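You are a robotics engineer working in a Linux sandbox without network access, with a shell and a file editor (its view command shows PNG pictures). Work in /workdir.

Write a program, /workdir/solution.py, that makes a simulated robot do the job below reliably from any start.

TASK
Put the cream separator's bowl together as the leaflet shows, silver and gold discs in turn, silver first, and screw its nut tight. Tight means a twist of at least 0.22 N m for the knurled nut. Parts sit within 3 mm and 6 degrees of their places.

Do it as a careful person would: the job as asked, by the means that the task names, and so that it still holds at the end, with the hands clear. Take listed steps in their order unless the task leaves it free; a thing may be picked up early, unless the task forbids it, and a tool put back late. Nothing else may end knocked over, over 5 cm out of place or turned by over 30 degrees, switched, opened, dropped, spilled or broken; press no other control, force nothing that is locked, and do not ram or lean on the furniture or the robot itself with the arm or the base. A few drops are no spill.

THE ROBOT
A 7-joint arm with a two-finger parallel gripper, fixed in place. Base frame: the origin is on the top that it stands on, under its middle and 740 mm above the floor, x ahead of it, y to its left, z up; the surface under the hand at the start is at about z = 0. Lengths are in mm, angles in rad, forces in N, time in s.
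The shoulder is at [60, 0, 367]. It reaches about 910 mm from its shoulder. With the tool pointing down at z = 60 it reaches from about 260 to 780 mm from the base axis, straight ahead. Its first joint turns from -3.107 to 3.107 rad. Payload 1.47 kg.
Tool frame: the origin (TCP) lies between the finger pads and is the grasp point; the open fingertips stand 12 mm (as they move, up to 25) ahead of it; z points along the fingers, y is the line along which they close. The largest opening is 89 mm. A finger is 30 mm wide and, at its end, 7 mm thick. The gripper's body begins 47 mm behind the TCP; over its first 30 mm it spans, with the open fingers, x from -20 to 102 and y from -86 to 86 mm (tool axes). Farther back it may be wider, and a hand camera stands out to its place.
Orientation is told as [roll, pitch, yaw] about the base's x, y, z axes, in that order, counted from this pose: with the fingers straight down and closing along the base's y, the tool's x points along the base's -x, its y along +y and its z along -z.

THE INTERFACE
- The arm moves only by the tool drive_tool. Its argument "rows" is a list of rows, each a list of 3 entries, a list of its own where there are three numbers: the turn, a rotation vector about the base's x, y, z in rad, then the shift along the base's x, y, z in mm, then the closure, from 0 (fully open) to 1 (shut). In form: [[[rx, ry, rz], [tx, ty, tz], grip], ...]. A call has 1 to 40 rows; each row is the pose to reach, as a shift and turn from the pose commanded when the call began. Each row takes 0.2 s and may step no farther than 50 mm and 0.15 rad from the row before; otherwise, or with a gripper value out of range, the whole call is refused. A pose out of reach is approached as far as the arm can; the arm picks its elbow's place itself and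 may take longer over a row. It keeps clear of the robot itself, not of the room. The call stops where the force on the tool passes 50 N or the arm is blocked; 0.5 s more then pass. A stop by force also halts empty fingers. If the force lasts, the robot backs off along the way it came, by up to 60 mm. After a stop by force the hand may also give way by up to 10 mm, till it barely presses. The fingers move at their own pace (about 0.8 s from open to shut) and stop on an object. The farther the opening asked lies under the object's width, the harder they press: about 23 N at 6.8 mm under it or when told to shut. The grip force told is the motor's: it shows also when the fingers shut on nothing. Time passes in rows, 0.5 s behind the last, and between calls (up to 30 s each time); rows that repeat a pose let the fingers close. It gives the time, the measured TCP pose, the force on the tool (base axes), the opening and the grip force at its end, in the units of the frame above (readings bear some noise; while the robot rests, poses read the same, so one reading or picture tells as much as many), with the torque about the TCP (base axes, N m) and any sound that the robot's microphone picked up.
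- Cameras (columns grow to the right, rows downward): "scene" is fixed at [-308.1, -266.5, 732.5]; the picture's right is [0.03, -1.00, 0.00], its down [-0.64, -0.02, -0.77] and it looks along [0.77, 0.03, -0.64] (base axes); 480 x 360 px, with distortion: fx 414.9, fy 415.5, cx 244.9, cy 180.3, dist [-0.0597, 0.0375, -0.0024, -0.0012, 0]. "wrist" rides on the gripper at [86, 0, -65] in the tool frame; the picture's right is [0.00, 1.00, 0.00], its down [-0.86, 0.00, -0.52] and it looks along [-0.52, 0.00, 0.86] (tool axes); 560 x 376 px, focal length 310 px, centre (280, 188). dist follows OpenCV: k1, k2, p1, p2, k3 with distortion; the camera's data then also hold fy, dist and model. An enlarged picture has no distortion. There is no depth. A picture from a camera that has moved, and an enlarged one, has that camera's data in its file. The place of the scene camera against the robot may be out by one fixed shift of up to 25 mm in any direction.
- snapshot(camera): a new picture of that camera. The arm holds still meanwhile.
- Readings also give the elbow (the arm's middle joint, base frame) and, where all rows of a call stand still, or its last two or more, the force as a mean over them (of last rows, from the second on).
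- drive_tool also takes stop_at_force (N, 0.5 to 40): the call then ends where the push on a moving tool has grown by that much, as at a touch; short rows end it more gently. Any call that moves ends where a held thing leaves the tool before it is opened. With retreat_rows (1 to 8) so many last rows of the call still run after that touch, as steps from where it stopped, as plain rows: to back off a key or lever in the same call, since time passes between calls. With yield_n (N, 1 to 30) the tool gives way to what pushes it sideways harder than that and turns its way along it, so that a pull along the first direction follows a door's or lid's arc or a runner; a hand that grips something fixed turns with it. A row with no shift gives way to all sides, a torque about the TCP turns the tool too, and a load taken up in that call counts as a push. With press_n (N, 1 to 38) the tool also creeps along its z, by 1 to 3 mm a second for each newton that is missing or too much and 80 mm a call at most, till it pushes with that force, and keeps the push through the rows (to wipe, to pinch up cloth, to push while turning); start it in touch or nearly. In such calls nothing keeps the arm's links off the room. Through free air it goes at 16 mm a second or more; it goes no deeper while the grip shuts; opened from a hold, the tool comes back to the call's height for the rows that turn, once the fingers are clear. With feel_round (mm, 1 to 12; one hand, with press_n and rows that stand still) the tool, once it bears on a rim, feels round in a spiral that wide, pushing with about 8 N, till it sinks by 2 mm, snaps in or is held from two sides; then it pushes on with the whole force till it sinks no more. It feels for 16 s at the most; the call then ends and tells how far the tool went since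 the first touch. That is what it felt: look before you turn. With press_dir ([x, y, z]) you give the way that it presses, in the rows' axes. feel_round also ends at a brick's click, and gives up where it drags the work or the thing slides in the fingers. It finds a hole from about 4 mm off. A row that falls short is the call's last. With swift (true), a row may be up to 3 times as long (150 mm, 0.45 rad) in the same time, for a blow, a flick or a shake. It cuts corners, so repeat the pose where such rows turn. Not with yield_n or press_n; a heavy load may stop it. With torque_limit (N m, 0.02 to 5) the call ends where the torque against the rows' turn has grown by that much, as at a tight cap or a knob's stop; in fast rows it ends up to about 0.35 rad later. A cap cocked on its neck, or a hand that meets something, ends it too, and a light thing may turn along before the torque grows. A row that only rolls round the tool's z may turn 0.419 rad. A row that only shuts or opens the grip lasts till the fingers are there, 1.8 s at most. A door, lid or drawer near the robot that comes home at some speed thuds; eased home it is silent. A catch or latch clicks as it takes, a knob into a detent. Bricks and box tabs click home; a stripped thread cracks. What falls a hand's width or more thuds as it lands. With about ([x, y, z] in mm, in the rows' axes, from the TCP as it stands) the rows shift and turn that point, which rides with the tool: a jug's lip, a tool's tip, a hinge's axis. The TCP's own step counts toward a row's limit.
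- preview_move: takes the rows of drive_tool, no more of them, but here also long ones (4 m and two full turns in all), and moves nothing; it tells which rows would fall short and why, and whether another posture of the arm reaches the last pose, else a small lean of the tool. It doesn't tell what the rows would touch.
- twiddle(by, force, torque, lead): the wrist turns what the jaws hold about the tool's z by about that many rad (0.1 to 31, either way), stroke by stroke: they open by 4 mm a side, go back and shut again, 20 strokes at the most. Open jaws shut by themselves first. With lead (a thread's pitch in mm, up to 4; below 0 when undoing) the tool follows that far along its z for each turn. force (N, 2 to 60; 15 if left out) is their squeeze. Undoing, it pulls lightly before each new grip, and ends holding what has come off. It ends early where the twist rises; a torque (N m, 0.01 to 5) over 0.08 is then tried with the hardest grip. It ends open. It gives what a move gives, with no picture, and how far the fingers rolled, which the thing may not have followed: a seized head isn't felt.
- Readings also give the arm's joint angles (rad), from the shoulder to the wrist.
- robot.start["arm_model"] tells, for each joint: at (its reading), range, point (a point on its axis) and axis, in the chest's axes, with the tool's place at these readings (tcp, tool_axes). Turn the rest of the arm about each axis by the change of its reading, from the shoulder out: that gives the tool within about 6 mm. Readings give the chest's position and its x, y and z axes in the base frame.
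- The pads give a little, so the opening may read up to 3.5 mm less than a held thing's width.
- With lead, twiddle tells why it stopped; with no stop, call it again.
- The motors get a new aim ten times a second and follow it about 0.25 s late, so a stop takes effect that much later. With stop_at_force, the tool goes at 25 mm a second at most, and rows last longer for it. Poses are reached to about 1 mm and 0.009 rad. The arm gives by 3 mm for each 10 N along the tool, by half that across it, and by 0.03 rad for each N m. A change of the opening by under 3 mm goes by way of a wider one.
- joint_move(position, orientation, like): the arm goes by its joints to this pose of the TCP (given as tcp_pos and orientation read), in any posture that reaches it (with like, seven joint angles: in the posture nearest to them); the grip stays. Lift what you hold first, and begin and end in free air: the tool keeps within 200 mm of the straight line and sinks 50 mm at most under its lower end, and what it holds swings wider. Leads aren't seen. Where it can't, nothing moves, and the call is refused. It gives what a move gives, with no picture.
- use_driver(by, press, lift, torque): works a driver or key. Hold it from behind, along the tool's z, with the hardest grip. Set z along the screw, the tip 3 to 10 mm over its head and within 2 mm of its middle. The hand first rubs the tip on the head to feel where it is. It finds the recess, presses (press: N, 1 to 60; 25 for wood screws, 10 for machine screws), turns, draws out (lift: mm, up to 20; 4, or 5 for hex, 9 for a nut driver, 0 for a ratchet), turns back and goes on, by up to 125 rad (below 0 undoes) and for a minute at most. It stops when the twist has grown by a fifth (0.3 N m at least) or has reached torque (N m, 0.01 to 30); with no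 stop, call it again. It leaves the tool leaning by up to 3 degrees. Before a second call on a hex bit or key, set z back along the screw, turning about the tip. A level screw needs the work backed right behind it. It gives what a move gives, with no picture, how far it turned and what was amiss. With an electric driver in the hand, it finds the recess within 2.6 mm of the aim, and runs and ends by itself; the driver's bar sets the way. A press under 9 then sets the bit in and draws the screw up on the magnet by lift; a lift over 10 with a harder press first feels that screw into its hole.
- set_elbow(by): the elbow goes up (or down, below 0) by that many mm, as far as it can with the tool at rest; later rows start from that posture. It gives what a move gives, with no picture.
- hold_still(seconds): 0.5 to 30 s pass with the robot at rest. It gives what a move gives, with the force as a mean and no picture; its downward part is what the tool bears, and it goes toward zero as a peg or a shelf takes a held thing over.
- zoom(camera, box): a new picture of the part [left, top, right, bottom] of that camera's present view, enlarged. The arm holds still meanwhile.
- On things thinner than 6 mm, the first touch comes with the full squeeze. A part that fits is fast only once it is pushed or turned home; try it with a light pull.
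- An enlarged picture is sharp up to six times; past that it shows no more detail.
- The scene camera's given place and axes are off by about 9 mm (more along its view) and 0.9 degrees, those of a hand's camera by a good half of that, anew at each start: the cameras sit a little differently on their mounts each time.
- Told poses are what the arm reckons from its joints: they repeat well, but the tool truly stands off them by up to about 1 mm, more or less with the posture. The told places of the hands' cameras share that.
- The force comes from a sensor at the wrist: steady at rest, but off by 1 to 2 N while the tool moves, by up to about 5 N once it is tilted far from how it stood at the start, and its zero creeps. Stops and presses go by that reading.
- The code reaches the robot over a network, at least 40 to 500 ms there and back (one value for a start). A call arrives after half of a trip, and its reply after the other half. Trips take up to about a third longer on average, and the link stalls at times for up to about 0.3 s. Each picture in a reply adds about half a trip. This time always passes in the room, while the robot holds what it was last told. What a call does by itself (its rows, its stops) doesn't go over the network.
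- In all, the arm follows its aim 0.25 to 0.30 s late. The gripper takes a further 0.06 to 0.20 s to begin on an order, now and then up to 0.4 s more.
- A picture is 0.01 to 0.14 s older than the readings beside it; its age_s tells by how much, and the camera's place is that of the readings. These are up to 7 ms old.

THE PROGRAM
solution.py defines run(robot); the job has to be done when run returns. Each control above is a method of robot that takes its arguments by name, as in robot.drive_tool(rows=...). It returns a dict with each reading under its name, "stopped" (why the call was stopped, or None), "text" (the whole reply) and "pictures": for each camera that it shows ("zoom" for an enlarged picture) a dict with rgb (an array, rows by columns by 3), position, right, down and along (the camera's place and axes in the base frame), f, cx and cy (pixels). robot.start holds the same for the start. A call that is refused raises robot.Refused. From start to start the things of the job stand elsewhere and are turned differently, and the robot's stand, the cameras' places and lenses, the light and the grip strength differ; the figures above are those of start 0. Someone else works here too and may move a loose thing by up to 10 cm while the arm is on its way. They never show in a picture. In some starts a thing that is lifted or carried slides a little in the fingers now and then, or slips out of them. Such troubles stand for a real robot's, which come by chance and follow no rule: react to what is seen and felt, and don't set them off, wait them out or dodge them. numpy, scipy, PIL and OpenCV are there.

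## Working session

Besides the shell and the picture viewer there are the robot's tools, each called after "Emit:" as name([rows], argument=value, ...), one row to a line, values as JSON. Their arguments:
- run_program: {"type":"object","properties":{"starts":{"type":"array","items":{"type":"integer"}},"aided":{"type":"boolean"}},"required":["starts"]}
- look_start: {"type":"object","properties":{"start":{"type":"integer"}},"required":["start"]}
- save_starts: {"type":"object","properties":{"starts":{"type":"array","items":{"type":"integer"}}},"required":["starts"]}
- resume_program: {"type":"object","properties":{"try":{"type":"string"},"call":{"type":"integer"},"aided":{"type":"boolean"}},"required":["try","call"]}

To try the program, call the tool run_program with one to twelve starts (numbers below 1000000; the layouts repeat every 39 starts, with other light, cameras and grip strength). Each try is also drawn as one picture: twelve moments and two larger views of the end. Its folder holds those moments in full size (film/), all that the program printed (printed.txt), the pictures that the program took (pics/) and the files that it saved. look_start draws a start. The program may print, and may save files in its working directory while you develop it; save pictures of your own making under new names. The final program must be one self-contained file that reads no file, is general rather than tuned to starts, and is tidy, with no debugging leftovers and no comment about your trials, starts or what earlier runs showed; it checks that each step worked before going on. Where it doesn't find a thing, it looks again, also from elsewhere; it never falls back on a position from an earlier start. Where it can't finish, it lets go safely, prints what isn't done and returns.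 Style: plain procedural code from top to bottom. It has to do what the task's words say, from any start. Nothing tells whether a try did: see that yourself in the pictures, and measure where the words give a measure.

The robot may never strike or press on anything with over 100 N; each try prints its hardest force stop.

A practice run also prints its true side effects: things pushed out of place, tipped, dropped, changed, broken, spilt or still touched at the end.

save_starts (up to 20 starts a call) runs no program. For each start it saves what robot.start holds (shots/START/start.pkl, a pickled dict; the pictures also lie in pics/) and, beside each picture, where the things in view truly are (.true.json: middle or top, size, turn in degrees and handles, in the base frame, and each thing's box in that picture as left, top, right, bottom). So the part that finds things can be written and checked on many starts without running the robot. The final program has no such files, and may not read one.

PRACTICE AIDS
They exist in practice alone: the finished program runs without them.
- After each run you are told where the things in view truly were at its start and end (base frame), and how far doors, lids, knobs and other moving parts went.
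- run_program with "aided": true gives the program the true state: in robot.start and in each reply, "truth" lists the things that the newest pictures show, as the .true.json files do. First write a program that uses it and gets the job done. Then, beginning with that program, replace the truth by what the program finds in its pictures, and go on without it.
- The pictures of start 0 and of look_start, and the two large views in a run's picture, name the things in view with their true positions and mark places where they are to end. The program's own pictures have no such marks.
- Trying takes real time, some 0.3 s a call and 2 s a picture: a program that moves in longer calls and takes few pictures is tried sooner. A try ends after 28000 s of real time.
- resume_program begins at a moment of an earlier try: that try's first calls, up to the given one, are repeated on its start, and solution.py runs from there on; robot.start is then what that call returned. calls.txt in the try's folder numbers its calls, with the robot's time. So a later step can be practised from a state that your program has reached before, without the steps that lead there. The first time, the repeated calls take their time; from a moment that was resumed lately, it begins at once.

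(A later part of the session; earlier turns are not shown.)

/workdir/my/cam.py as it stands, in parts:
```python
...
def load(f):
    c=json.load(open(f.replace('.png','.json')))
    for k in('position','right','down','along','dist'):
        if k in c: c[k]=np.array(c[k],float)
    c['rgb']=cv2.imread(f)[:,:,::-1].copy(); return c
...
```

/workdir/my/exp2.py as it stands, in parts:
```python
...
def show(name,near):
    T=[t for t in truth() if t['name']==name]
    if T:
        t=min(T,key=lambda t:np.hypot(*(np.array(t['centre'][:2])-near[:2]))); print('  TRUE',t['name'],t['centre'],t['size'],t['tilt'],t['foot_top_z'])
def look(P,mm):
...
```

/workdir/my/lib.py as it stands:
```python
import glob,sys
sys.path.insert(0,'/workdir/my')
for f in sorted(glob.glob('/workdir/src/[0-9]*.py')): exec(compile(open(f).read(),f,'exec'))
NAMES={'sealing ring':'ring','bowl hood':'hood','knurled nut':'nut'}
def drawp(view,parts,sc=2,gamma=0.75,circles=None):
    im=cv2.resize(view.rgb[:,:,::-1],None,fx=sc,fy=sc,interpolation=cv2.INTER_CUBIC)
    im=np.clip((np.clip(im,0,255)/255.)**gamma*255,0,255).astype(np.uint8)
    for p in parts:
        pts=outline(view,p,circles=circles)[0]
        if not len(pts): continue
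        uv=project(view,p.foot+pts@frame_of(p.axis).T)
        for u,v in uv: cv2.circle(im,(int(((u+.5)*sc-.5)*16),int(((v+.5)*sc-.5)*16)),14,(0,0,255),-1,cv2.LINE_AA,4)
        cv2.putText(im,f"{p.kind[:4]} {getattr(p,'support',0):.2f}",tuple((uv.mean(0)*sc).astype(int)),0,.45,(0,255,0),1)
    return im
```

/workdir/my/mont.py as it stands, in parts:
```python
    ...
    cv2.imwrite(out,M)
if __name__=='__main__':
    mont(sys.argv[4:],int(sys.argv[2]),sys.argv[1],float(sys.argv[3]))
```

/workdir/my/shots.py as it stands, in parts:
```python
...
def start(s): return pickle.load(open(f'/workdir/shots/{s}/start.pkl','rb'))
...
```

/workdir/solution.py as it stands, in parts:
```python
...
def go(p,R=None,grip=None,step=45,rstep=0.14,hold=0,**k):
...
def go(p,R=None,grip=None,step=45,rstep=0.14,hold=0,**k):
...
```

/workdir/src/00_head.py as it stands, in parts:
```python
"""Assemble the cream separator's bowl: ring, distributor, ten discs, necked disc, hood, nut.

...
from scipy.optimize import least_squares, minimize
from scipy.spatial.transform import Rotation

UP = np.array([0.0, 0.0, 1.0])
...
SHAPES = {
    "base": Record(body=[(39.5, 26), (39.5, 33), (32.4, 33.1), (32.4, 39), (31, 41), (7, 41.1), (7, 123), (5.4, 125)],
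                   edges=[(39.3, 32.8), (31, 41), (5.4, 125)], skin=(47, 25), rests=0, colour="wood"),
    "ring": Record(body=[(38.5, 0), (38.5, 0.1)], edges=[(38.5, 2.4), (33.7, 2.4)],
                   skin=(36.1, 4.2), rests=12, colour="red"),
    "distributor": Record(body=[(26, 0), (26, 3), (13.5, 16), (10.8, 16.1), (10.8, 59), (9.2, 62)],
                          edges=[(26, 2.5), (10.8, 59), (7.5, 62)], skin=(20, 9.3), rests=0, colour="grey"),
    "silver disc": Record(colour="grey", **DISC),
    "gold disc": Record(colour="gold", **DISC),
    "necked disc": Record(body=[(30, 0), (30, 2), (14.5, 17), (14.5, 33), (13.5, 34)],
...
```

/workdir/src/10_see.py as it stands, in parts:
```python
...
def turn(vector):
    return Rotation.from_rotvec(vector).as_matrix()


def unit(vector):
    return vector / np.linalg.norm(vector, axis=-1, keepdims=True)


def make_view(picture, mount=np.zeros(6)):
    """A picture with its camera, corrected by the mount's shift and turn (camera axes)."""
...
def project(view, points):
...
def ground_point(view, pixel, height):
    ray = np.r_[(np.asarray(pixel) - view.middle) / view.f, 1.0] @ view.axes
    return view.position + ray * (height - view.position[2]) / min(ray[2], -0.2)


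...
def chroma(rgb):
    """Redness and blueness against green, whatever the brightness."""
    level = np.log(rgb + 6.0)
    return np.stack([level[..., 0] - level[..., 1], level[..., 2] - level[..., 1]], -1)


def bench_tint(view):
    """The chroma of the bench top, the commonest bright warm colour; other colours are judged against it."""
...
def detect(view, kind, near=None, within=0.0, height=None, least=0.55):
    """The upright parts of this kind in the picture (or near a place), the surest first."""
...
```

```bash
cd /workdir; cat > src/20_arm.py <<'E'


# ---------------------------------------------------------------- the arm

def wrapped(angle):
    return (angle + np.pi) % (2 * np.pi) - np.pi


def heading_of(point):
    return np.arctan2(point[..., 1] - SHOULDER[1], point[..., 0] - SHOULDER[0])


def hand_axes(azimuth, tilt):
    """The tool's axes with the camera toward this azimuth, and the wrist leaning away from it by tilt."""
    return turn(np.multiply.outer(azimuth - np.pi, UP)) @ turn([0, tilt, 0]) @ FINGERS_DOWN


def finger_tip(width):
    """How far the fingertips stand ahead of the TCP at this opening."""
    return np.interp(width, [0, 20, 34, 45, 60, 75, 89], [23.6, 24.4, 23.8, 22.8, 20.4, 16.6, 11.5])


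def arm_model(start):
    model, chest = start["arm_model"], np.array(start["chest position"])
    return Record(at=np.array(model["at"]), range=np.array(model["range"]), points=model["point"] + chest,
                  axes=unit(np.array(model["axis"])), tcp=model["tcp"] + chest,
                  tool=Rotation.from_matrix(np.transpose(model["tool_axes"])).as_matrix())


def arm_frames(arm, angles):
    """Joint points, joint axes, TCPs and tool axes for rows of joint angles."""
    rotation, shift, points, axes = np.tile(np.eye(3), (len(angles), 1, 1)), 0.0, [], []
    for point, axis, change in zip(arm.points, arm.axes, (angles - arm.at).T):
        points.append(rotation @ point + shift)
        axes.append(rotation @ axis)
        rotation = rotation @ turn(np.outer(change, axis))
        shift = points[-1] - rotation @ point
    return np.stack(points, 1), np.stack(axes, 1), rotation @ arm.tcp + shift, rotation @ arm.tool


def solve_arm(arm, tcps, tools):
    """Elbow-up joint angles for rows of tool poses, and by how much each falls short."""
    heading = heading_of(tcps)
    lean = tools[:, 0, 2] * np.cos(heading) + tools[:, 1, 2] * np.sin(heading)
    angles = np.tile([0, 0.6, 0, 2.1, 0, 0.0, 0], (len(tcps), 1))
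    angles[:, 0], angles[:, 5] = heading, 0.9 - lean
    angles[:, 6] = wrapped(heading - np.arctan2(tools[:, 1, 0], tools[:, 0, 0]))
    ease = np.tile(np.diag([0, 0, 0.03, 0, 0.004, 0, 0]), (len(tcps), 1, 1))
    for step in range(45):
        points, axes, tcp, tool = arm_frames(arm, angles)
        miss = np.c_[(tcps - tcp) / 300, Rotation.from_matrix(tools @ tool.transpose(0, 2, 1)).as_rotvec()]
        slopes = np.concatenate([np.cross(axes, tcp[:, None] - points) / 300, axes], -1)
        pull = (ease * (step < 35)) ** 2
        change = np.linalg.solve(slopes @ slopes.transpose(0, 2, 1) + pull + 3e-4 * np.eye(7),
                                 slopes @ miss[..., None] - pull @ angles[..., None])[..., 0]
        change /= np.maximum(np.abs(change).max(1, keepdims=True) / 0.3, 1)
        angles = np.clip(angles + change, *(arm.range + [0.04, -0.04]).T)
    return angles, 300 * np.linalg.norm(miss, axis=1)


def hand_balls(width):
    """Balls (x, y, z, radius in tool axes) that fill the hand at this opening; the pads come first."""
    tip, side = finger_tip(width), width / 2
    half = [(x, side + 3.5, tip - back, 4.5) for x in (-11, 0, 11) for back in (4.5, 17, 30)]
    half += [(0, side + 6, tip - 45, 14), (0, side + 19, tip - 60, 13), (0, side + 29, tip - 75, 14),
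             (3, 26, -71, 25), (0, 20, -105, 34)]
    pairs = [(x, sign * y, z, radius) for x, y, z, radius in half for sign in (1, -1)]
    return np.array(pairs + [(3, 0, -70, 24), (-38, 0, -101, 25), (91, 0, -76, 26), (62, 0, -102, 15),
                             (0, 0, -150, 46), (0, 0, -200, 50)])


def columns_of(part):
    """Upright columns (x, y, radius, top) that cover a part."""
    radii, heights = np.array(SHAPES[part.kind].body).T
    levels = np.unique(np.r_[heights, np.linspace(heights[0], heights[-1], 6)])
    radii = np.interp(levels, heights, radii)
    middles = part.foot + np.outer(levels, part.axis)
    return np.c_[middles[:, :2], radii, middles[:, 2] + 2 + radii * np.hypot(*part.axis[:2])]


def over_plate(points):
    """From the nearest point of the robot's own mounting plate to these points, level."""
    return points[..., :2] - np.clip(points[..., :2], *PLATE)


def clearance(job, angles, width, columns):
    """For rows of joint angles, the least room between the arm and the things round it.

    Beyond the area in which the parts lie stand the leaflet and the walls: a funnel is kept free of them.
    """
    points, _, tcp, tool = arm_frames(job.arm, angles)
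    hand = hand_balls(width)
    share = np.linspace(0, 1, 6)[:, None]
    forearm = points[:, None, 5] * (1 - share) + points[:, None, 3] * share
    balls = np.concatenate([tcp[:, None] + hand[:, :3] @ tool.transpose(0, 2, 1), forearm], 1)
    radii, height = np.r_[hand[:, 3], np.full(6, 58)], balls[..., 2]

    def gap(aside, above):
        return np.hypot(np.maximum(aside, 0), np.maximum(above, 0)) + np.minimum(np.maximum(aside, above), 0)

    aside = np.linalg.norm(balls[:, :, None, :2] - columns[:, :2], axis=-1) - columns[:, 2]
    things = gap(aside, height[..., None] - columns[:, 3]).min(-1)
    plate = gap(np.linalg.norm(over_plate(balls), axis=-1), height - PLATE_TOP)
    funnel = np.minimum(65 + 0.6 * height, 230) - (balls[..., :2] @ job.area[:, :2].T + job.area[:, 2]).max(-1)
    bench = height + 30 * (np.arange(len(radii)) < 18)
    return (np.min([things, plate, funnel, bench], axis=0) - radii).min(1)


def rate_poses(job, tcps, tools, width, skip=(), extra=np.zeros((0, 4))):
    """Joint angles for rows of tool poses and a cost for each: reach, room, joint limits, easy postures."""
    angles, short = solve_arm(job.arm, tcps, tools)
    columns = np.vstack([ROBOT_COLUMNS, extra] + [columns_of(part) for part in job.parts + job.bowl
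                                                  if not any(part is other for other in skip)])
    room = clearance(job, angles, width, columns)
    margin = np.minimum(angles - job.arm.range[:, 0], job.arm.range[:, 1] - angles).min(1)
    cost = (100 * (short > 1) + short + np.maximum(25 - room, 0) ** 2 / 50 + 30 * (room < 0)
            + 20 * np.maximum(0.3 - margin, 0) + 6 * np.maximum(0.45 - angles[:, 5], 0)
            + 6 * np.maximum(0.9 - angles[:, 3], 0) + 6 * np.maximum(-0.5 - angles[:, 1], 0)
            + 2 * np.abs(angles[:, 2]) + 0.3 * np.abs(angles[:, 6]))
    return angles, cost, room
E
python3 - <<'E'
import re
s=open('/workdir/src/00_head.py').read()
s=s.replace('from scipy.spatial.transform','from scipy.spatial import ConvexHull\nfrom scipy.spatial.transform')
s+='''
# The robot: its shoulder axis, its mounting plate, and its foot and post as columns (x, y, radius, top).
SHOULDER = np.array([60.0, 0.0])
PLATE, PLATE_TOP = np.array([[-140.0, -125.0], [147.0, 215.0]]), 100.0
ROBOT_COLUMNS = np.array([[60.0, 0.0, 70.0, 330.0], [-100.0, 170.0, 35.0, 1200.0]])
FINGERS_DOWN = np.diag([-1.0, 1.0, -1.0])
CAMERA = np.array([86.0, 0.0, -65.0])
'''
open('/workdir/src/00_head.py','w').write(s)
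E
cd my; cat > a.py <<'E'
from lib import *
from shots import *
import json,time,sys
np.set_printoptions(precision=2,suppress=True,linewidth=200)
B=json.load(open('bases.json'))
GR={'ring':([-8,36,18],2,22),'distributor':([0,0,14],50,50),'silver disc':([-6,0,14.4],1,75),'gold disc':([-6,0,14.4],1,75),'necked disc':([-4,0,17],28,50),'hood':([-4,0,16.5],75,60),'nut':([0,0,18],9.5,55)}
SEAT={'ring':41,'distributor':41,'silver disc':52,'gold disc':55,'necked disc':79,'hood':37,'nut':125}
def mkjob(s):
    st=start(s); job=Record(arm=arm_model(st),parts=[],bowl=[Record(kind='base',foot=np.r_[B[str(s)],0],axis=UP)])
    for t in things(s):
        k=NAMES.get(t['name'],t['name'])
        if k in SHAPES: job.parts.append(Record(kind=k,foot=np.r_[t['centre'][:2],t['foot_top_z'][0]],axis=UP))
    job.area=ConvexHull([SHOULDER]+[p.foot[:2] for p in job.parts+job.bowl]).equations
    return job
if __name__=='__main__':
  A=np.linspace(-np.pi,np.pi,36,endpoint=False)+np.pi/36
  for s in range(39):
    job=mkjob(s); t0=time.time(); res=[]
    for p in sorted(job.parts,key=lambda p:list(GR).index(p.kind)):
        g,h,w=GR[p.kind]; tilt=0 if p.kind=='nut' else .66
        for what,P,skip in (('pick',p.foot+h*UP,[p]),('place',job.bowl[0].foot+(h+SEAT[p.kind])*UP,[p,job.bowl[0]])):
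            R=hand_axes(heading_of(P)+A,tilt)
            q,c,room=rate_poses(job,P-R@np.array(g,float),R,w,skip)
            H=np.r_[P[:2],(210 if what=='pick' else 140+h)]
            q2,c2,room2=rate_poses(job,H-R@np.array(g,float),R,w,skip)
            i=np.argmax(-np.maximum(c,c2))
            res.append((max(c[i],c2[i]),what,p.kind,round(np.hypot(*(P[:2]-SHOULDER))),round(A[i],2),round(room[i]),round(room2[i]),q[i],q2[i]))
        job.parts=[o for o in job.parts if o is not p]
    res.sort(key=lambda r:-r[0])
    print(s,f'{time.time()-t0:.1f}s')
    for r in res:
        if r[0]>3: print('   ',f'{r[0]:.1f}',*r[1:])
E
python3 a.py
```

```text
0 1.1s
    120.1 pick gold disc 149 -2.88 27 35 [-0.15  0.37 -0.14  2.74 -0.05  0.68  3.01] [-0.34 -0.35  0.04  2.73 -0.07  1.42  3.01]
    118.8 pick gold disc 178 -2.88 22 63 [-0.75  0.41 -0.13  2.65 -0.06  0.74  3.01] [-0.91 -0.24  0.03  2.63 -0.08  1.41  3.01]
    7.5 pick silver disc 233 2.18 20 119 [-0.92  0.44  0.01  2.57  0.57  0.76 -3.01] [-0.97 -0.19 -0.    2.59  0.37  1.32 -2.74]
    7.3 pick gold disc 235 2.18 20 120 [-0.5   0.44  0.01  2.57  0.57  0.77 -3.01] [-0.55 -0.18 -0.    2.59  0.37  1.32 -2.74]
    5.9 pick silver disc 268 -2.36 21 140 [-0.74  0.5  -0.01  2.42 -0.44  0.85  2.99] [-0.7  -0.04  0.    2.43 -0.31  1.35  2.79]
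    3.7 pick gold disc 308 1.83 48 170 [-0.7   0.5   0.01  2.44  0.82  0.78 -2.89] [-0.76 -0.08 -0.    2.49  0.56  1.21 -2.53]
    3.2 pick gold disc 320 1.83 48 142 [-1.    0.51  0.01  2.41  0.81  0.8  -2.87] [-1.05 -0.04 -0.    2.45  0.56  1.21 -2.52]
1 1.1s
2 1.1s
    3.6 pick distributor 281 1.83 35 106 [-0.36  0.38  0.01  2.54  0.78  0.8  -2.89] [-0.42 -0.14 -0.    2.57  0.54  1.21 -2.56]
3 1.1s
    5.6 pick necked disc 245 2.01 48 128 [ 0.46  0.42  0.01  2.58  0.69  0.76 -2.99] [ 0.39 -0.2  -0.    2.61  0.44  1.29 -2.66]
4 1.1s
    5.4 pick distributor 227 2.01 49 116 [-0.46  0.33  0.    2.65  0.65  0.78 -2.98] [-0.53 -0.24 -0.    2.66  0.43  1.28 -2.68]
    3.2 place silver disc 283 -1.66 44 89 [ 0.66  0.33 -0.01  2.61 -0.93  0.76  2.87] [ 0.7  -0.01  0.    2.67 -0.72  0.96  2.62]
    3.2 place silver disc 283 -1.66 44 89 [ 0.66  0.33 -0.01  2.61 -0.93  0.76  2.87] [ 0.7  -0.01  0.    2.67 -0.72  0.96  2.62]
    3.2 place silver disc 283 -1.66 44 89 [ 0.66  0.33 -0.01  2.61 -0.93  0.76  2.87] [ 0.7  -0.01  0.    2.67 -0.72  0.96  2.62]
    3.2 place silver disc 283 -1.66 44 89 [ 0.66  0.33 -0.01  2.61 -0.93  0.76  2.87] [ 0.7  -0.01  0.    2.67 -0.72  0.96  2.62]
    3.2 place silver disc 283 -1.66 44 89 [ 0.66  0.33 -0.01  2.61 -0.93  0.76  2.87] [ 0.7  -0.01  0.    2.67 -0.72  0.96  2.62]
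    3.1 place gold disc 283 -1.66 46 89 [ 0.66  0.31 -0.01  2.62 -0.92  0.77  2.86] [ 0.7  -0.01  0.    2.67 -0.72  0.96  2.62]
    3.1 place gold disc 283 -1.66 46 89 [ 0.66  0.31 -0.01  2.62 -0.92  0.77  2.86] [ 0.7  -0.01  0.    2.67 -0.72  0.96  2.62]
    3.1 place gold disc 283 -1.66 46 89 [ 0.66  0.31 -0.01  2.62 -0.92  0.77  2.86] [ 0.7  -0.01  0.    2.67 -0.72  0.96  2.62]
    3.1 place gold disc 283 -1.66 46 89 [ 0.66  0.31 -0.01  2.62 -0.92  0.77  2.86] [ 0.7  -0.01  0.    2.67 -0.72  0.96  2.62]
    3.1 place gold disc 283 -1.66 46 89 [ 0.66  0.31 -0.01  2.62 -0.92  0.77  2.86] [ 0.7  -0.01  0.    2.67 -0.72  0.96  2.62]
5 1.1s
    4.7 pick necked disc 737 -1.13 11 97 [-0.35  1.3  -0.02  0.91 -0.82  0.91  1.81] [-0.33  0.95 -0.01  1.05 -0.73  1.08  1.65]
    4.7 pick gold disc 279 -2.01 33 155 [ 0.01  0.48 -0.01  2.48 -0.69  0.79  2.94] [ 0.06 -0.1   0.    2.51 -0.47  1.27  2.63]
    3.9 pick gold disc 302 1.83 48 162 [-0.29  0.49  0.01  2.46  0.82  0.78 -2.91] [-0.35 -0.1  -0.    2.51  0.55  1.21 -2.54]
6 1.1s
    5.2 pick gold disc 263 2.01 28 145 [-0.26  0.46  0.01  2.53  0.7   0.77 -2.97] [-0.32 -0.15 -0.    2.56  0.46  1.27 -2.64]
    3.5 pick gold disc 312 1.83 48 165 [ 0.03  0.5   0.01  2.43  0.81  0.79 -2.89] [-0.02 -0.06 -0.    2.48  0.56  1.21 -2.53]
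    3.3 pick silver disc 329 1.83 20 167 [-0.45  0.53  0.01  2.38  0.8   0.8  -2.86] [-0.51 -0.02 -0.    2.43  0.57  1.21 -2.52]
7 1.1s
    114.6 pick necked disc 196 -2.53 21 77 [ 0.82  0.4  -0.08  2.62 -0.29  0.76  3.01] [ 0.77 -0.22  0.    2.61 -0.21  1.38  2.9 ]
    108.3 pick distributor 196 -2.01 48 91 [-0.09  0.28 -0.01  2.74 -0.65  0.75  3.01] [-0.02 -0.34  0.    2.75 -0.4   1.31  2.7 ]
8 1.1s
    116.9 pick gold disc 180 2.53 26 68 [-0.76  0.39  0.1   2.68  0.29  0.71 -3.01] [-0.69 -0.28 -0.    2.67  0.21  1.39 -2.91]
    114.0 pick gold disc 200 2.36 48 89 [-0.26  0.41  0.07  2.65  0.42  0.73 -3.01] [-0.24 -0.25 -0.    2.65  0.28  1.36 -2.83]
    5.7 pick silver disc 266 2.18 21 93 [-0.84  0.48  0.01  2.47  0.56  0.81 -2.97] [-0.89 -0.09 -0.    2.49  0.38  1.32 -2.72]
    5.6 pick silver disc 264 2.01 21 146 [-0.51  0.46  0.01  2.53  0.7   0.77 -2.97] [-0.57 -0.15 -0.    2.56  0.46  1.27 -2.64]
    4.6 pick gold disc 295 1.83 20 156 [-0.19  0.48  0.01  2.49  0.83  0.77 -2.92] [-0.25 -0.12 -0.    2.54  0.55  1.22 -2.54]
9 1.1s
    120.8 pick gold disc 143 2.88 21 28 [-0.05  0.36  0.14  2.76  0.04  0.67 -3.01] [ 0.15 -0.37 -0.05  2.75  0.07  1.42 -3.01]
    113.8 pick gold disc 201 2.36 41 90 [ 0.34  0.41  0.07  2.64  0.42  0.73 -3.01] [ 0.36 -0.25 -0.    2.64  0.28  1.36 -2.83]
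    112.5 pick silver disc 211 2.36 19 100 [-0.43  0.42  0.06  2.61  0.43  0.75 -3.01] [-0.42 -0.21 -0.    2.61  0.29  1.36 -2.82]
    6.5 pick silver disc 237 2.18 21 123 [ 0.02  0.44  0.01  2.56  0.58  0.77 -3.01] [-0.04 -0.17 -0.    2.58  0.37  1.32 -2.73]
    4.3 pick silver disc 291 -2.01 31 162 [ 0.03  0.49 -0.01  2.44 -0.68  0.81  2.93] [ 0.08 -0.07  0.    2.47 -0.47  1.27  2.62]
    4.2 pick gold disc 295 2.01 25 145 [ 0.31  0.5   0.01  2.43  0.68  0.81 -2.92] [ 0.26 -0.06 -0.    2.46  0.47  1.27 -2.62]
    4.0 pick gold disc 298 -1.83 29 148 [ 0.37  0.48 -0.01  2.47 -0.82  0.77  2.91] [ 0.44 -0.11  0.    2.52 -0.55  1.21  2.54]
10 1.1s
    3.4 place silver disc 277 -1.83 37 82 [ 0.64  0.35 -0.01  2.57 -0.78  0.8   2.88] [ 0.67  0.03 -0.    2.62 -0.62  1.02  2.68]
    3.4 place silver disc 277 -1.83 37 82 [ 0.64  0.35 -0.01  2.57 -0.78  0.8   2.88] [ 0.67  0.03 -0.    2.62 -0.62  1.02  2.68]
    3.4 place silver disc 277 -1.83 37 82 [ 0.64  0.35 -0.01  2.57 -0.78  0.8   2.88] [ 0.67  0.03 -0.    2.62 -0.62  1.02  2.68]
    3.4 place silver disc 277 -1.83 37 82 [ 0.64  0.35 -0.01  2.57 -0.78  0.8   2.88] [ 0.67  0.03 -0.    2.62 -0.62  1.02  2.68]
    3.4 place silver disc 277 -1.83 37 82 [ 0.64  0.35 -0.01  2.57 -0.78  0.8   2.88] [ 0.67  0.03 -0.    2.62 -0.62  1.02  2.68]
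    3.2 place gold disc 277 -1.66 41 86 [ 0.66  0.31 -0.    2.63 -0.92  0.77  2.87] [ 0.7  -0.02  0.    2.69 -0.72  0.96  2.63]
    3.2 place gold disc 277 -1.66 41 86 [ 0.66  0.31 -0.    2.63 -0.92  0.77  2.87] [ 0.7  -0.02  0.    2.69 -0.72  0.96  2.63]
    3.2 place gold disc 277 -1.66 41 86 [ 0.66  0.31 -0.    2.63 -0.92  0.77  2.87] [ 0.7  -0.02  0.    2.69 -0.72  0.96  2.63]
    3.2 place gold disc 277 -1.66 41 86 [ 0.66  0.31 -0.    2.63 -0.92  0.77  2.87] [ 0.7  -0.02  0.    2.69 -0.72  0.96  2.63]
    3.2 place gold disc 277 -1.66 41 86 [ 0.66  0.31 -0.    2.63 -0.92  0.77  2.87] [ 0.7  -0.02  0.    2.69 -0.72  0.96  2.63]
    3.1 pick nut 286 0.09 36 76 [-0.15  0.37  0.    2.84 -0.   -0.06 -0.09] [-0.15 -0.5  -0.    2.81  0.    0.83 -0.09]
11 1.1s
12 1.1s
    5.3 pick necked disc 255 2.01 38 116 [ 0.1   0.43  0.01  2.55  0.69  0.77 -2.98] [ 0.04 -0.17 -0.    2.58  0.45  1.28 -2.65]
13 1.1s
    3.1 place silver disc 289 1.83 25 70 [ 0.63  0.36  0.01  2.54  0.77  0.81 -2.86] [ 0.6   0.06  0.    2.58  0.62  1.02 -2.67]
    3.1 place silver disc 289 1.83 25 70 [ 0.63  0.36  0.01  2.54  0.77  0.81 -2.86] [ 0.6   0.06  0.    2.58  0.62  1.02 -2.67]
    3.1 place silver disc 289 1.83 25 70 [ 0.63  0.36  0.01  2.54  0.77  0.81 -2.86] [ 0.6   0.06  0.    2.58  0.62  1.02 -2.67]
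    3.1 place silver disc 289 1.83 25 70 [ 0.63  0.36  0.01  2.54  0.77  0.81 -2.86] [ 0.6   0.06  0.    2.58  0.62  1.02 -2.67]
    3.1 place silver disc 289 1.83 25 70 [ 0.63  0.36  0.01  2.54  0.77  0.81 -2.86] [ 0.6   0.06  0.    2.58  0.62  1.02 -2.67]
14 1.1s
    5.6 pick distributor 220 2.01 65 114 [-0.48  0.32  0.    2.67  0.66  0.77 -2.99] [-0.55 -0.26 -0.    2.68  0.42  1.29 -2.68]
    5.2 pick necked disc 257 2.01 32 105 [ 0.03  0.44  0.01  2.54  0.68  0.78 -2.97] [-0.03 -0.16 -0.    2.57  0.45  1.28 -2.65]
15 1.1s
    7.4 pick nut 226 0.09 22 47 [ 0.75  0.34  0.    3.02 -0.   -0.22 -0.09] [ 0.75 -0.81 -0.    2.99  0.    0.96 -0.09]
    3.6 pick hood 224 1.48 30 51 [-0.26  0.1   0.    2.86  1.    0.74 -2.89] [-0.38 -0.51 -0.    2.88  0.62  1.19 -2.42]
16 1.1s
    5.1 pick distributor 235 -2.01 34 123 [ 0.95  0.34 -0.    2.63 -0.65  0.79  2.97] [ 1.01 -0.21  0.    2.64 -0.43  1.28  2.67]
17 1.1s
    117.6 pick gold disc 178 2.53 21 66 [ 0.32  0.39  0.11  2.69  0.29  0.71 -3.01] [ 0.4  -0.29 -0.    2.68  0.21  1.39 -2.91]
    9.2 pick gold disc 234 2.18 15 110 [ 0.76  0.44  0.01  2.57  0.57  0.76 -3.01] [ 0.71 -0.19 -0.    2.59  0.37  1.32 -2.74]
    6.3 pick silver disc 244 2.01 21 108 [ 0.05  0.43  0.01  2.59  0.71  0.75 -3.01] [-0.02 -0.21 -0.    2.62  0.44  1.28 -2.66]
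    5.5 pick silver disc 273 1.83 20 139 [ 0.41  0.45  0.01  2.55  0.84  0.75 -2.96] [ 0.33 -0.18 -0.    2.6   0.54  1.22 -2.56]
    3.2 pick silver disc 322 -1.83 27 151 [ 0.52  0.51 -0.01  2.4  -0.81  0.8   2.87] [ 0.58 -0.04  0.    2.45 -0.56  1.21  2.52]
    3.2 pick gold disc 328 2.01 23 138 [ 0.73  0.55  0.01  2.32  0.66  0.85 -2.87] [ 0.69  0.04  0.    2.35  0.49  1.28 -2.6 ]
18 1.1s
19 1.1s
    17.5 pick nut 214 -0.79 4 72 [ 0.99  0.34 -0.    3.05  0.   -0.25  0.79] [ 0.99 -0.88  0.    3.02 -0.    1.    0.79]
    5.7 pick necked disc 284 -2.53 28 62 [ 1.58  0.54 -0.    2.32 -0.32  0.92  2.99] [ 1.6   0.05 -0.    2.31 -0.25  1.4   2.86]
    5.0 pick distributor 239 -2.01 61 132 [ 0.79  0.34 -0.    2.62 -0.65  0.79  2.96] [ 0.85 -0.2   0.    2.63 -0.44  1.27  2.67]
20 1.1s
    108.0 pick gold disc 229 -2.18 28 115 [-0.07  0.43 -0.02  2.59 -0.57  0.76  3.01] [-0.03 -0.2   0.    2.61 -0.36  1.32  2.74]
    5.8 pick gold disc 246 2.01 48 129 [-0.32  0.43  0.01  2.58  0.71  0.75 -3.  ] [-0.39 -0.2  -0.    2.61  0.44  1.28 -2.65]
    4.3 pick silver disc 311 2.01 19 118 [-0.81  0.52  0.01  2.38  0.67  0.83 -2.89] [-0.85 -0.01 -0.    2.41  0.48  1.27 -2.61]
    4.1 pick silver disc 312 2.01 20 166 [-0.5   0.53  0.01  2.37  0.67  0.83 -2.89] [-0.54 -0.01 -0.    2.4   0.48  1.27 -2.61]
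21 1.1s
    6.0 pick distributor 207 -2.01 65 102 [ 0.04  0.3  -0.    2.71 -0.66  0.76  3.01] [ 0.11 -0.31  0.    2.72 -0.41  1.3   2.69]
    5.6 pick necked disc 247 2.01 26 102 [ 0.    0.42  0.01  2.57  0.69  0.76 -2.99] [-0.06 -0.19 -0.    2.6   0.44  1.29 -2.66]
22 1.1s
    4.4 pick necked disc 284 2.01 48 127 [ 0.44  0.47  0.01  2.46  0.67  0.81 -2.93] [ 0.39 -0.08 -0.    2.49  0.46  1.28 -2.63]
23 1.1s
    114.1 pick gold disc 199 2.36 25 89 [-0.5   0.41  0.07  2.65  0.42  0.73 -3.01] [-0.48 -0.25 -0.    2.65  0.28  1.36 -2.83]
    107.7 pick gold disc 230 2.18 48 116 [-0.04  0.43  0.02  2.58  0.57  0.76 -3.01] [-0.09 -0.2  -0.    2.6   0.37  1.32 -2.74]
    5.1 pick silver disc 278 2.01 21 159 [-0.64  0.48  0.01  2.48  0.69  0.79 -2.95] [-0.7  -0.11 -0.    2.52  0.46  1.27 -2.63]
    5.0 pick silver disc 287 2.01 20 167 [-0.3   0.49  0.01  2.45  0.68  0.8  -2.93] [-0.35 -0.08 -0.    2.49  0.47  1.27 -2.63]
    3.5 pick gold disc 326 1.83 20 161 [-0.01  0.52  0.01  2.39  0.81  0.8  -2.86] [-0.06 -0.03 -0.    2.44  0.56  1.21 -2.52]
24 1.1s
    127.1 pick nut 742 -0.09 40 145 [ 0.34  1.42  0.    0.6  -0.    1.11  0.09] [ 0.34  1.13  0.    0.6  -0.    1.41  0.09]
    113.5 pick distributor 178 2.18 57 73 [-0.29  0.28  0.04  2.76  0.52  0.75 -3.01] [-0.32 -0.35 -0.    2.75  0.32  1.34 -2.79]
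    4.8 pick necked disc 272 -2.01 45 154 [-0.21  0.46 -0.01  2.5  -0.68  0.79  2.95] [-0.15 -0.12  0.    2.53 -0.46  1.28  2.64]
25 1.1s
    116.1 pick gold disc 187 -2.53 48 74 [ 0.26  0.4  -0.1   2.66 -0.29  0.72  3.01] [ 0.19 -0.26  0.    2.65 -0.21  1.38  2.91]
    111.9 pick gold disc 212 2.36 31 88 [-0.86  0.42  0.05  2.61  0.43  0.75 -3.01] [-0.86 -0.21 -0.    2.61  0.29  1.36 -2.82]
    5.8 pick silver disc 270 2.18 20 155 [-0.5   0.48  0.01  2.46  0.56  0.82 -2.97] [-0.55 -0.08 -0.    2.48  0.39  1.32 -2.71]
    5.3 pick silver disc 301 -2.36 20 159 [-0.33  0.55 -0.01  2.31 -0.43  0.9   2.95] [-0.3   0.06 -0.    2.32 -0.33  1.37  2.77]
    5.3 pick gold disc 271 2.01 21 153 [-0.18  0.47  0.01  2.5   0.69  0.78 -2.96] [-0.24 -0.13 -0.    2.54  0.46  1.27 -2.64]
26 1.1s
    5.9 pick gold disc 243 2.18 30 129 [-0.55  0.45  0.01  2.54  0.57  0.78 -3.01] [-0.61 -0.16 -0.    2.56  0.37  1.32 -2.73]
    4.8 pick gold disc 276 -2.01 32 82 [ 0.4   0.47 -0.01  2.49 -0.69  0.79  2.95] [ 0.45 -0.11  0.    2.52 -0.46  1.27  2.63]
    3.9 pick silver disc 319 2.01 20 97 [-0.71  0.54  0.01  2.35  0.67  0.84 -2.88] [-0.76  0.02  0.    2.38  0.48  1.27 -2.6 ]
    3.1 pick silver disc 333 1.83 21 167 [-0.44  0.53  0.01  2.37  0.8   0.81 -2.85] [-0.49 -0.01 -0.    2.41  0.57  1.21 -2.51]
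27 1.1s
    3.4 pick necked disc 310 -1.83 48 154 [ 0.01  0.49 -0.01  2.44 -0.8   0.79  2.88] [ 0.07 -0.07  0.    2.48 -0.55  1.22  2.53]
28 1.1s
    118.9 pick gold disc 164 -2.71 23 50 [ 0.13  0.38 -0.13  2.71 -0.16  0.7   3.01] [ 0.02 -0.31  0.    2.7  -0.14  1.4   2.98]
    113.6 pick gold disc 202 -2.36 27 84 [ 0.65  0.41 -0.07  2.64 -0.42  0.73  3.01] [ 0.63 -0.24  0.    2.64 -0.28  1.36  2.83]
    6.3 pick silver disc 242 2.01 21 97 [-0.74  0.43  0.01  2.59  0.71  0.75 -3.01] [-0.81 -0.21 -0.    2.63  0.44  1.28 -2.66]
    6.0 pick silver disc 254 2.01 20 136 [-0.34  0.44  0.01  2.56  0.7   0.76 -2.99] [-0.41 -0.18 -0.    2.59  0.45  1.28 -2.65]
    4.3 pick gold disc 298 2.01 22 160 [-0.    0.51  0.01  2.42  0.68  0.82 -2.91] [-0.05 -0.05 -0.    2.45  0.47  1.27 -2.62]
    3.1 pick gold disc 323 -1.83 29 168 [ 0.08  0.52 -0.01  2.4  -0.81  0.8   2.87] [ 0.13 -0.03  0.    2.45 -0.56  1.21  2.52]
29 1.1s
    3.9 pick hood 212 1.48 48 62 [-0.1   0.08  0.    2.89  0.99  0.74 -2.91] [-0.23 -0.55 -0.    2.91  0.6   1.22 -2.43]
    3.7 pick distributor 278 -1.83 59 146 [-0.06  0.38 -0.01  2.55 -0.78  0.79  2.9 ] [ 0.   -0.15  0.    2.58 -0.54  1.21  2.57]
30 1.0s
    4.7 pick necked disc 273 2.01 48 145 [ 0.43  0.46  0.01  2.5   0.68  0.8  -2.95] [ 0.38 -0.11 -0.    2.52  0.46  1.28 -2.64]
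31 1.0s
    6.1 pick necked disc 231 -2.18 48 126 [-0.06  0.42 -0.01  2.58 -0.56  0.78  3.01] [-0.   -0.19  0.    2.59 -0.36  1.33  2.74]
32 1.1s
    114.5 pick gold disc 197 2.36 30 87 [-0.59  0.4   0.08  2.65  0.42  0.72 -3.01] [-0.56 -0.26 -0.    2.66  0.28  1.36 -2.83]
    110.6 pick gold disc 218 2.18 48 104 [-0.12  0.42  0.04  2.62  0.56  0.74 -3.01] [-0.15 -0.24 -0.    2.64  0.36  1.33 -2.75]
    5.2 pick silver disc 279 2.18 21 113 [-0.65  0.5   0.01  2.43  0.56  0.83 -2.95] [-0.7  -0.05 -0.    2.45  0.39  1.32 -2.71]
    5.1 pick silver disc 281 2.01 20 162 [-0.34  0.48  0.01  2.47  0.69  0.79 -2.94] [-0.4  -0.1  -0.    2.51  0.47  1.27 -2.63]
    3.8 pick gold disc 314 1.83 21 164 [-0.04  0.5   0.01  2.43  0.81  0.79 -2.88] [-0.1  -0.06 -0.    2.48  0.56  1.21 -2.53]
33 1.0s
    4.3 pick necked disc 286 1.83 27 101 [ 0.64  0.45  0.01  2.51  0.82  0.77 -2.93] [ 0.57 -0.14 -0.    2.56  0.54  1.22 -2.55]
34 1.0s
    118.3 pick nut 733 0.09 29 132 [ 0.37  1.43  0.    0.6  -0.    1.11 -0.09] [ 0.37  1.12  0.    0.6  -0.    1.41 -0.09]
    107.9 pick necked disc 226 -2.01 24 118 [ 0.24  0.4  -0.02  2.64 -0.69  0.74  3.01] [ 0.3  -0.26  0.    2.66 -0.42  1.3   2.67]
    7.5 pick distributor 205 1.83 19 88 [ 0.42  0.28  0.01  2.76  0.79  0.73 -3.01] [ 0.32 -0.38 -0.    2.79  0.47  1.27 -2.62]
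35 1.0s
    4.8 pick necked disc 272 2.01 46 119 [-0.39  0.46  0.01  2.5   0.68  0.79 -2.95] [-0.45 -0.12 -0.    2.53  0.46  1.28 -2.64]
    4.6 pick distributor 251 -1.83 63 127 [-0.29  0.34 -0.01  2.63 -0.79  0.77  2.94] [-0.22 -0.23  0.    2.66 -0.52  1.23  2.59]
36 1.1s
    117.6 pick nut 732 0.09 28 131 [ 0.28  1.43  0.    0.6   0.    1.11 -0.09] [ 0.28  1.12  0.    0.6   0.    1.41 -0.09]
    107.9 pick necked disc 224 2.18 46 118 [-0.26  0.41  0.02  2.6   0.56  0.76 -3.01] [-0.31 -0.21 -0.    2.61  0.36  1.33 -2.75]
37 1.0s
    118.2 pick gold disc 176 -2.53 20 63 [-0.27  0.39 -0.11  2.69 -0.29  0.71  3.01] [-0.34 -0.3   0.    2.69 -0.21  1.39  2.91]
    118.2 pick gold disc 171 2.53 44 59 [-0.42  0.38  0.11  2.71  0.28  0.7  -3.01] [-0.34 -0.31 -0.    2.7   0.2   1.39 -2.91]
    6.1 pick silver disc 246 2.18 21 132 [-0.59  0.45  0.01  2.54  0.57  0.78 -3.  ] [-0.64 -0.15 -0.    2.55  0.37  1.32 -2.73]
    6.0 pick silver disc 265 2.36 21 92 [-0.91  0.5   0.01  2.43  0.44  0.85 -2.99] [-0.94 -0.04 -0.    2.44  0.31  1.35 -2.79]
    5.6 pick gold disc 263 2.01 21 145 [-0.24  0.45  0.01  2.53  0.7   0.77 -2.97] [-0.3  -0.15 -0.    2.56  0.46  1.28 -2.64]
38 1.1s
    5.1 pick gold disc 268 -2.01 29 134 [ 0.52  0.46 -0.01  2.51 -0.7   0.78  2.96] [ 0.58 -0.13  0.    2.55 -0.46  1.27  2.64]
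    3.5 pick silver disc 321 1.83 21 167 [-0.34  0.51  0.01  2.4   0.81  0.8  -2.87] [-0.39 -0.04 -0.    2.45  0.56  1.21 -2.52]
```

```bash
cd /workdir; python3 - <<'E'
s=open('/workdir/src/20_arm.py').read()
a=s.index("    ease = np.tile(np.diag"); b=s.index("    return angles, 300")
s=s[:a]+'''    for step in range(50):
        points, axes, tcp, tool = arm_frames(arm, angles)
        miss = np.c_[(tcps - tcp) / 300, Rotation.from_matrix(tools @ tool.transpose(0, 2, 1)).as_rotvec()]
        slopes = np.concatenate([np.cross(axes, tcp[:, None] - points) / 300, axes], -1)
        beyond = angles - np.clip(angles, *(arm.range + [0.3, -0.3]).T)
        near_limit, swivel = 0.01 * (beyond != 0) * (step < 44), np.eye(7)[2] * 6e-4 * (step < 44)
        damping = (near_limit + swivel + 3e-4)[:, None] * np.eye(7)
        change = np.linalg.solve(slopes @ slopes.transpose(0, 2, 1) + damping, slopes @ miss[..., None]
                                 - (near_limit * beyond + swivel * angles)[..., None])[..., 0]
        change /= np.maximum(np.abs(change).max(1, keepdims=True) / 0.3, 1)
        angles = np.clip(angles + change, *(arm.range + [0.04, -0.04]).T)
'''+s[b:]
open('/workdir/src/20_arm.py','w').write(s)
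E
cd my; sed -i "s/if r\[0\]>3: print('   ',/if r[0]>7: print(s,/; /print(s,f'{time/d" a.py; python3 a.py
```

```text
15 7.4 pick nut 226 -0.09 22 47 [ 0.74  0.34  0.02  3.02  0.03 -0.22  0.07] [ 0.75 -0.81  0.    2.99  0.    0.96  0.09]
19 17.5 pick nut 214 -0.79 4 72 [ 0.98  0.34  0.01  3.05  0.01 -0.25  0.78] [ 0.99 -0.88  0.    3.02  0.    1.    0.79]
19 7.9 pick necked disc 284 -2.88 9 73 [ 1.99  0.63 -0.48  2.26  0.22  0.98  2.8 ] [ 1.83  0.11 -0.35  2.25 -0.08  1.44  2.99]
24 131.1 pick nut 742 -0.09 39 143 [ 0.34  1.59  0.    0.3  -0.    1.25  0.09] [ 0.34  1.29  0.    0.3  -0.    1.55  0.09]
34 122.3 pick nut 733 0.09 26 130 [ 0.37  1.59  0.    0.3  -0.    1.25 -0.09] [ 0.37  1.29  0.    0.3  -0.    1.55 -0.09]
36 121.6 pick nut 732 0.09 25 129 [ 0.28  1.59  0.    0.3   0.    1.25 -0.09] [ 0.28  1.29  0.    0.3   0.    1.55 -0.09]
```

```bash
cd /workdir; cat > src/30_move.py <<'E'


# ---------------------------------------------------------------- moving and looking

class Trouble(Exception):
    """A step that cannot be done."""


def order(job, control, **arguments):
    job.reading = getattr(job.robot, control)(**arguments)
    return job.reading


def measured_pose(reading):
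    return np.array(reading["tcp_pos"]), Rotation.from_euler("xyz", reading["orientation"]).as_matrix() @ FINGERS_DOWN


def swing_between(before, after):
    return Rotation.from_matrix(after @ before.T).as_rotvec()


def drive(job, poses, step=40.0, **limits):
    """Go in straight lines through these (TCP, tool axes), step mm a row. Tells whether the hand got there."""
    path = [job.aim]
    for tcp, tool in poses:
        (last_tcp, last_tool), swing = path[-1], swing_between(path[-1][1], tool)
        count = int(max(np.linalg.norm(tcp - last_tcp) / step, np.linalg.norm(swing) / 0.13)) + 1
        path += [(last_tcp + share * (tcp - last_tcp), turn(share * swing) @ last_tool)
                 for share in np.arange(1, count + 1) / count]
    path = path[1:]
    while path:
        leg = [pose for pose in path[:40]]
        turned = np.array([np.linalg.norm(swing_between(job.aim[1], tool)) for _, tool in leg])
        leg = leg[:np.argmax(np.r_[turned, np.pi] > 2.9)]
        rows = [[swing_between(job.aim[1], tool).tolist(), (tcp - job.aim[0]).tolist(), 1 - job.opening / WIDEST]
                for tcp, tool in leg]
        reply = order(job, "drive_tool", rows=rows, **limits)
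        job.aim, path = leg[-1], path[len(leg):]
        tcp, tool = measured_pose(reply)
        if reply["stopped"] or np.linalg.norm(tcp - job.aim[0]) > 8:
            job.aim = tcp, tool
            return False
    return True


def shift(job, by, step=40.0, **limits):
    """Move the hand by this much without turning it, and let it come to rest."""
    return drive(job, [(job.aim[0] + by, job.aim[1])] * 2, step, **limits)


def set_fingers(job, opening):
    job.opening = float(opening)
    drive(job, [job.aim])
    return job.reading["grip_width"]


def swing_to(job, tcp, tool, angles):
    """Go by the joints, which also sets the arm's posture."""
    orientation = Rotation.from_matrix(tool @ FINGERS_DOWN).as_euler("xyz")
    reply = order(job, "joint_move", position=tcp.tolist(), orientation=orientation.tolist(), like=angles.tolist())
    job.aim = (tcp, tool) if not reply["stopped"] else measured_pose(reply)
    return not reply["stopped"]


def arc_to(job, tcp, tool):
    """Go round the shoulder to this pose, turning about the vertical, so that a held part stays level."""
    ends = [job.aim[0], tcp]
    headings = np.unwrap([heading_of(end) for end in ends])
    radii = [np.linalg.norm(end[:2] - SHOULDER) for end in ends]
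    azimuths = headings + wrapped(np.array([np.arctan2(t[1, 0], t[0, 0]) for t in (job.aim[1], tool)]) - headings)
    spin = azimuths[1] - azimuths[0]
    rest = swing_between(job.aim[1], turn(-spin * UP) @ tool)
    length = np.linalg.norm([np.ptp(headings) * max(radii), np.ptp(radii), tcp[2] - ends[0][2]])
    count = int(max(length / 36, (abs(spin) + np.linalg.norm(rest)) / 0.12)) + 1
    poses = []
    for share in np.arange(1, count + 1) / count:
        heading, radius, height = (a + share * (b - a) for a, b in (headings, radii, (ends[0][2], tcp[2])))
        poses.append((np.r_[SHOULDER + radius * np.array([np.cos(heading), np.sin(heading)]), height],
                      turn(share * spin * UP) @ turn(share * rest) @ job.aim[1]))
    return drive(job, poses + [(tcp, tool)])


def travel(job, tcp, tool, angles):
    """Take the empty hand to a pose above everything."""
    if job.aim[0][2] < TRAVEL_HEIGHT - 20:
        shift(job, (TRAVEL_HEIGHT - job.aim[0][2]) * UP)
    try:
        arrived = swing_to(job, tcp, tool, angles)
    except job.robot.Refused:
        arrived = arc_to(job, tcp, tool)
    return arrived


def view_of(job, reading):
    """The hand camera's picture in a reading, with the fingers and the robot's plate marked as in the way."""
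    view = make_view(reading["pictures"]["wrist"], job.mount)
    tcp, tool = measured_pose(reading)
    tip, side = finger_tip(reading["grip_width"]), reading["grip_width"] / 2
    pad = [(x, side + y, tip - z) for x in (-16, 16) for y in (-0.5, 9) for z in (-1, 50)]
    link = [(x, side + y, tip - z) for x in (-12, 12) for y, z in ((5, 15), (14, 15), (45, 70), (0, 70))]
    blocks = [tcp + (np.array(block) * [1, sign, 1]) @ tool.T for block in (pad, link) for sign in (1, -1)]
    plate = np.array([(x, y, z) for x in np.linspace(*PLATE[:, 0], 12) for y in np.linspace(*PLATE[:, 1], 12)
                      for z in (70, PLATE_TOP)])
    for block in blocks + [plate[(plate - view.position) @ view.axes[2] > 20]]:
        if len(block):
            cv2.fillConvexPoly(view.clear, cv2.convexHull(project(view, block).round().astype(np.int32)), 0)
    view.tint = bench_tint(view) if job.tint is None else job.tint
    return view


def look(job):
    return view_of(job, order(job, "snapshot", camera="wrist"))


def effort(job, angles):
    """A small cost for the way from the present posture."""
    return 0.25 * np.abs(angles - job.reading["joint angles"]).sum(1)


def look_down(job, place, height, side=None):
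    """A picture from straight above a place, or from as near to it as the arm can go.

    side: the azimuth, counted from the arm's heading, that the camera should rather take.
    """
    outward = place[:2] - SHOULDER
    eye = np.r_[SHOULDER + unit(outward) * np.clip(np.linalg.norm(outward), 240, 680), height]
    tools = hand_axes(heading_of(eye) + AZIMUTHS, CAMERA_DOWN)
    tcps = eye - tools @ CAMERA
    angles, cost, _ = rate_poses(job, tcps, tools, WIDEST)
    best = np.argmin(cost + (effort(job, angles) if side is None else 4 * np.abs(wrapped(AZIMUTHS - side))))
    travel(job, tcps[best], tools[best], angles[best])
    return look(job)
E
cat >> src/00_head.py <<'E'
CAMERA_DOWN = 0.54  # the hand's tilt at which its camera looks straight down
WIDEST = 89.0
TRAVEL_HEIGHT = 215.0
AZIMUTHS = np.radians(np.arange(-175, 180, 10))
E
cat > my/dev.py <<'E'


import pickle as _pickle, time as _time
class _Log:
    def __init__(s, robot):
        s.robot, s.start, s.Refused, s.log = robot, robot.start, robot.Refused, [('start', {}, robot.start)]
    def __getattr__(s, name):
        def call(**k):
            try: r = getattr(s.robot, name)(**k)
            except s.robot.Refused as e:
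                s.log.append((name, k, str(e))); print('REFUSED', name, str(e)[:200]); raise
            s.log.append((name, k, r)); return r
        return call
_run = run
def run(robot):
    logged = _Log(robot)
    try: _run(logged)
    finally:
        import zlib
        for name, k, r in logged.log:
            if isinstance(r, dict) and r.get('pictures'):
                for p in r['pictures'].values(): p['rgb'] = cv2.imencode('.png', np.asarray(p['rgb']))[1]
        _pickle.dump(logged.log, open('log.pkl', 'wb'))
E
cat > my/exp3.py <<'E'
def run(robot):
    job = Record(robot=robot, reading=robot.start, aim=measured_pose(robot.start), opening=WIDEST, arm=arm_model(robot.start), mount=np.zeros(6), tint=None, parts=[], bowl=[])
    scene = make_view(robot.start["pictures"]["scene"])
    tint = chroma(cv2.GaussianBlur(scene.rgb,(0,0),1)) - bench_tint(scene)
    blue = ((tint[...,1] > 0.4) & (tint[...,0] < -0.25)).astype(np.uint8)
    n, lab, stats, mid = cv2.connectedComponentsWithStats(blue)
    board = ground_point(scene, mid[1+stats[1:,4].argmax()], 10)
    print('board', board.round(), np.sort(stats[1:,4])[-3:])
    job.area = ConvexHull([SHOULDER, job.aim[0][:2], board[:2], board[:2]+[0,100], board[:2]+[0,-100]]).equations
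    v = look_down(job, board, 520)
    print(job.reading['joint angles'])
    f = detect(v, 'base', least=0.4) + detect(view_of(job, robot.start), 'base', least=0.4)
    f.sort(key=lambda p:-p.support-p.roundness)
    print([(p.foot.round(), round(p.support,2)) for p in f])
    base = f[0].foot
    job.area = ConvexHull([SHOULDER, job.aim[0][:2], board[:2], base[:2]]).equations
    for h, side in ((520,1.4),(330,0),(520,-1.4)):
        look_down(job, base, h, side); print(job.reading['joint angles'], job.reading['time_s'])
E
cat src/[0-9]*.py my/exp3.py my/dev.py > solution.py
```

```text
(no output)
```

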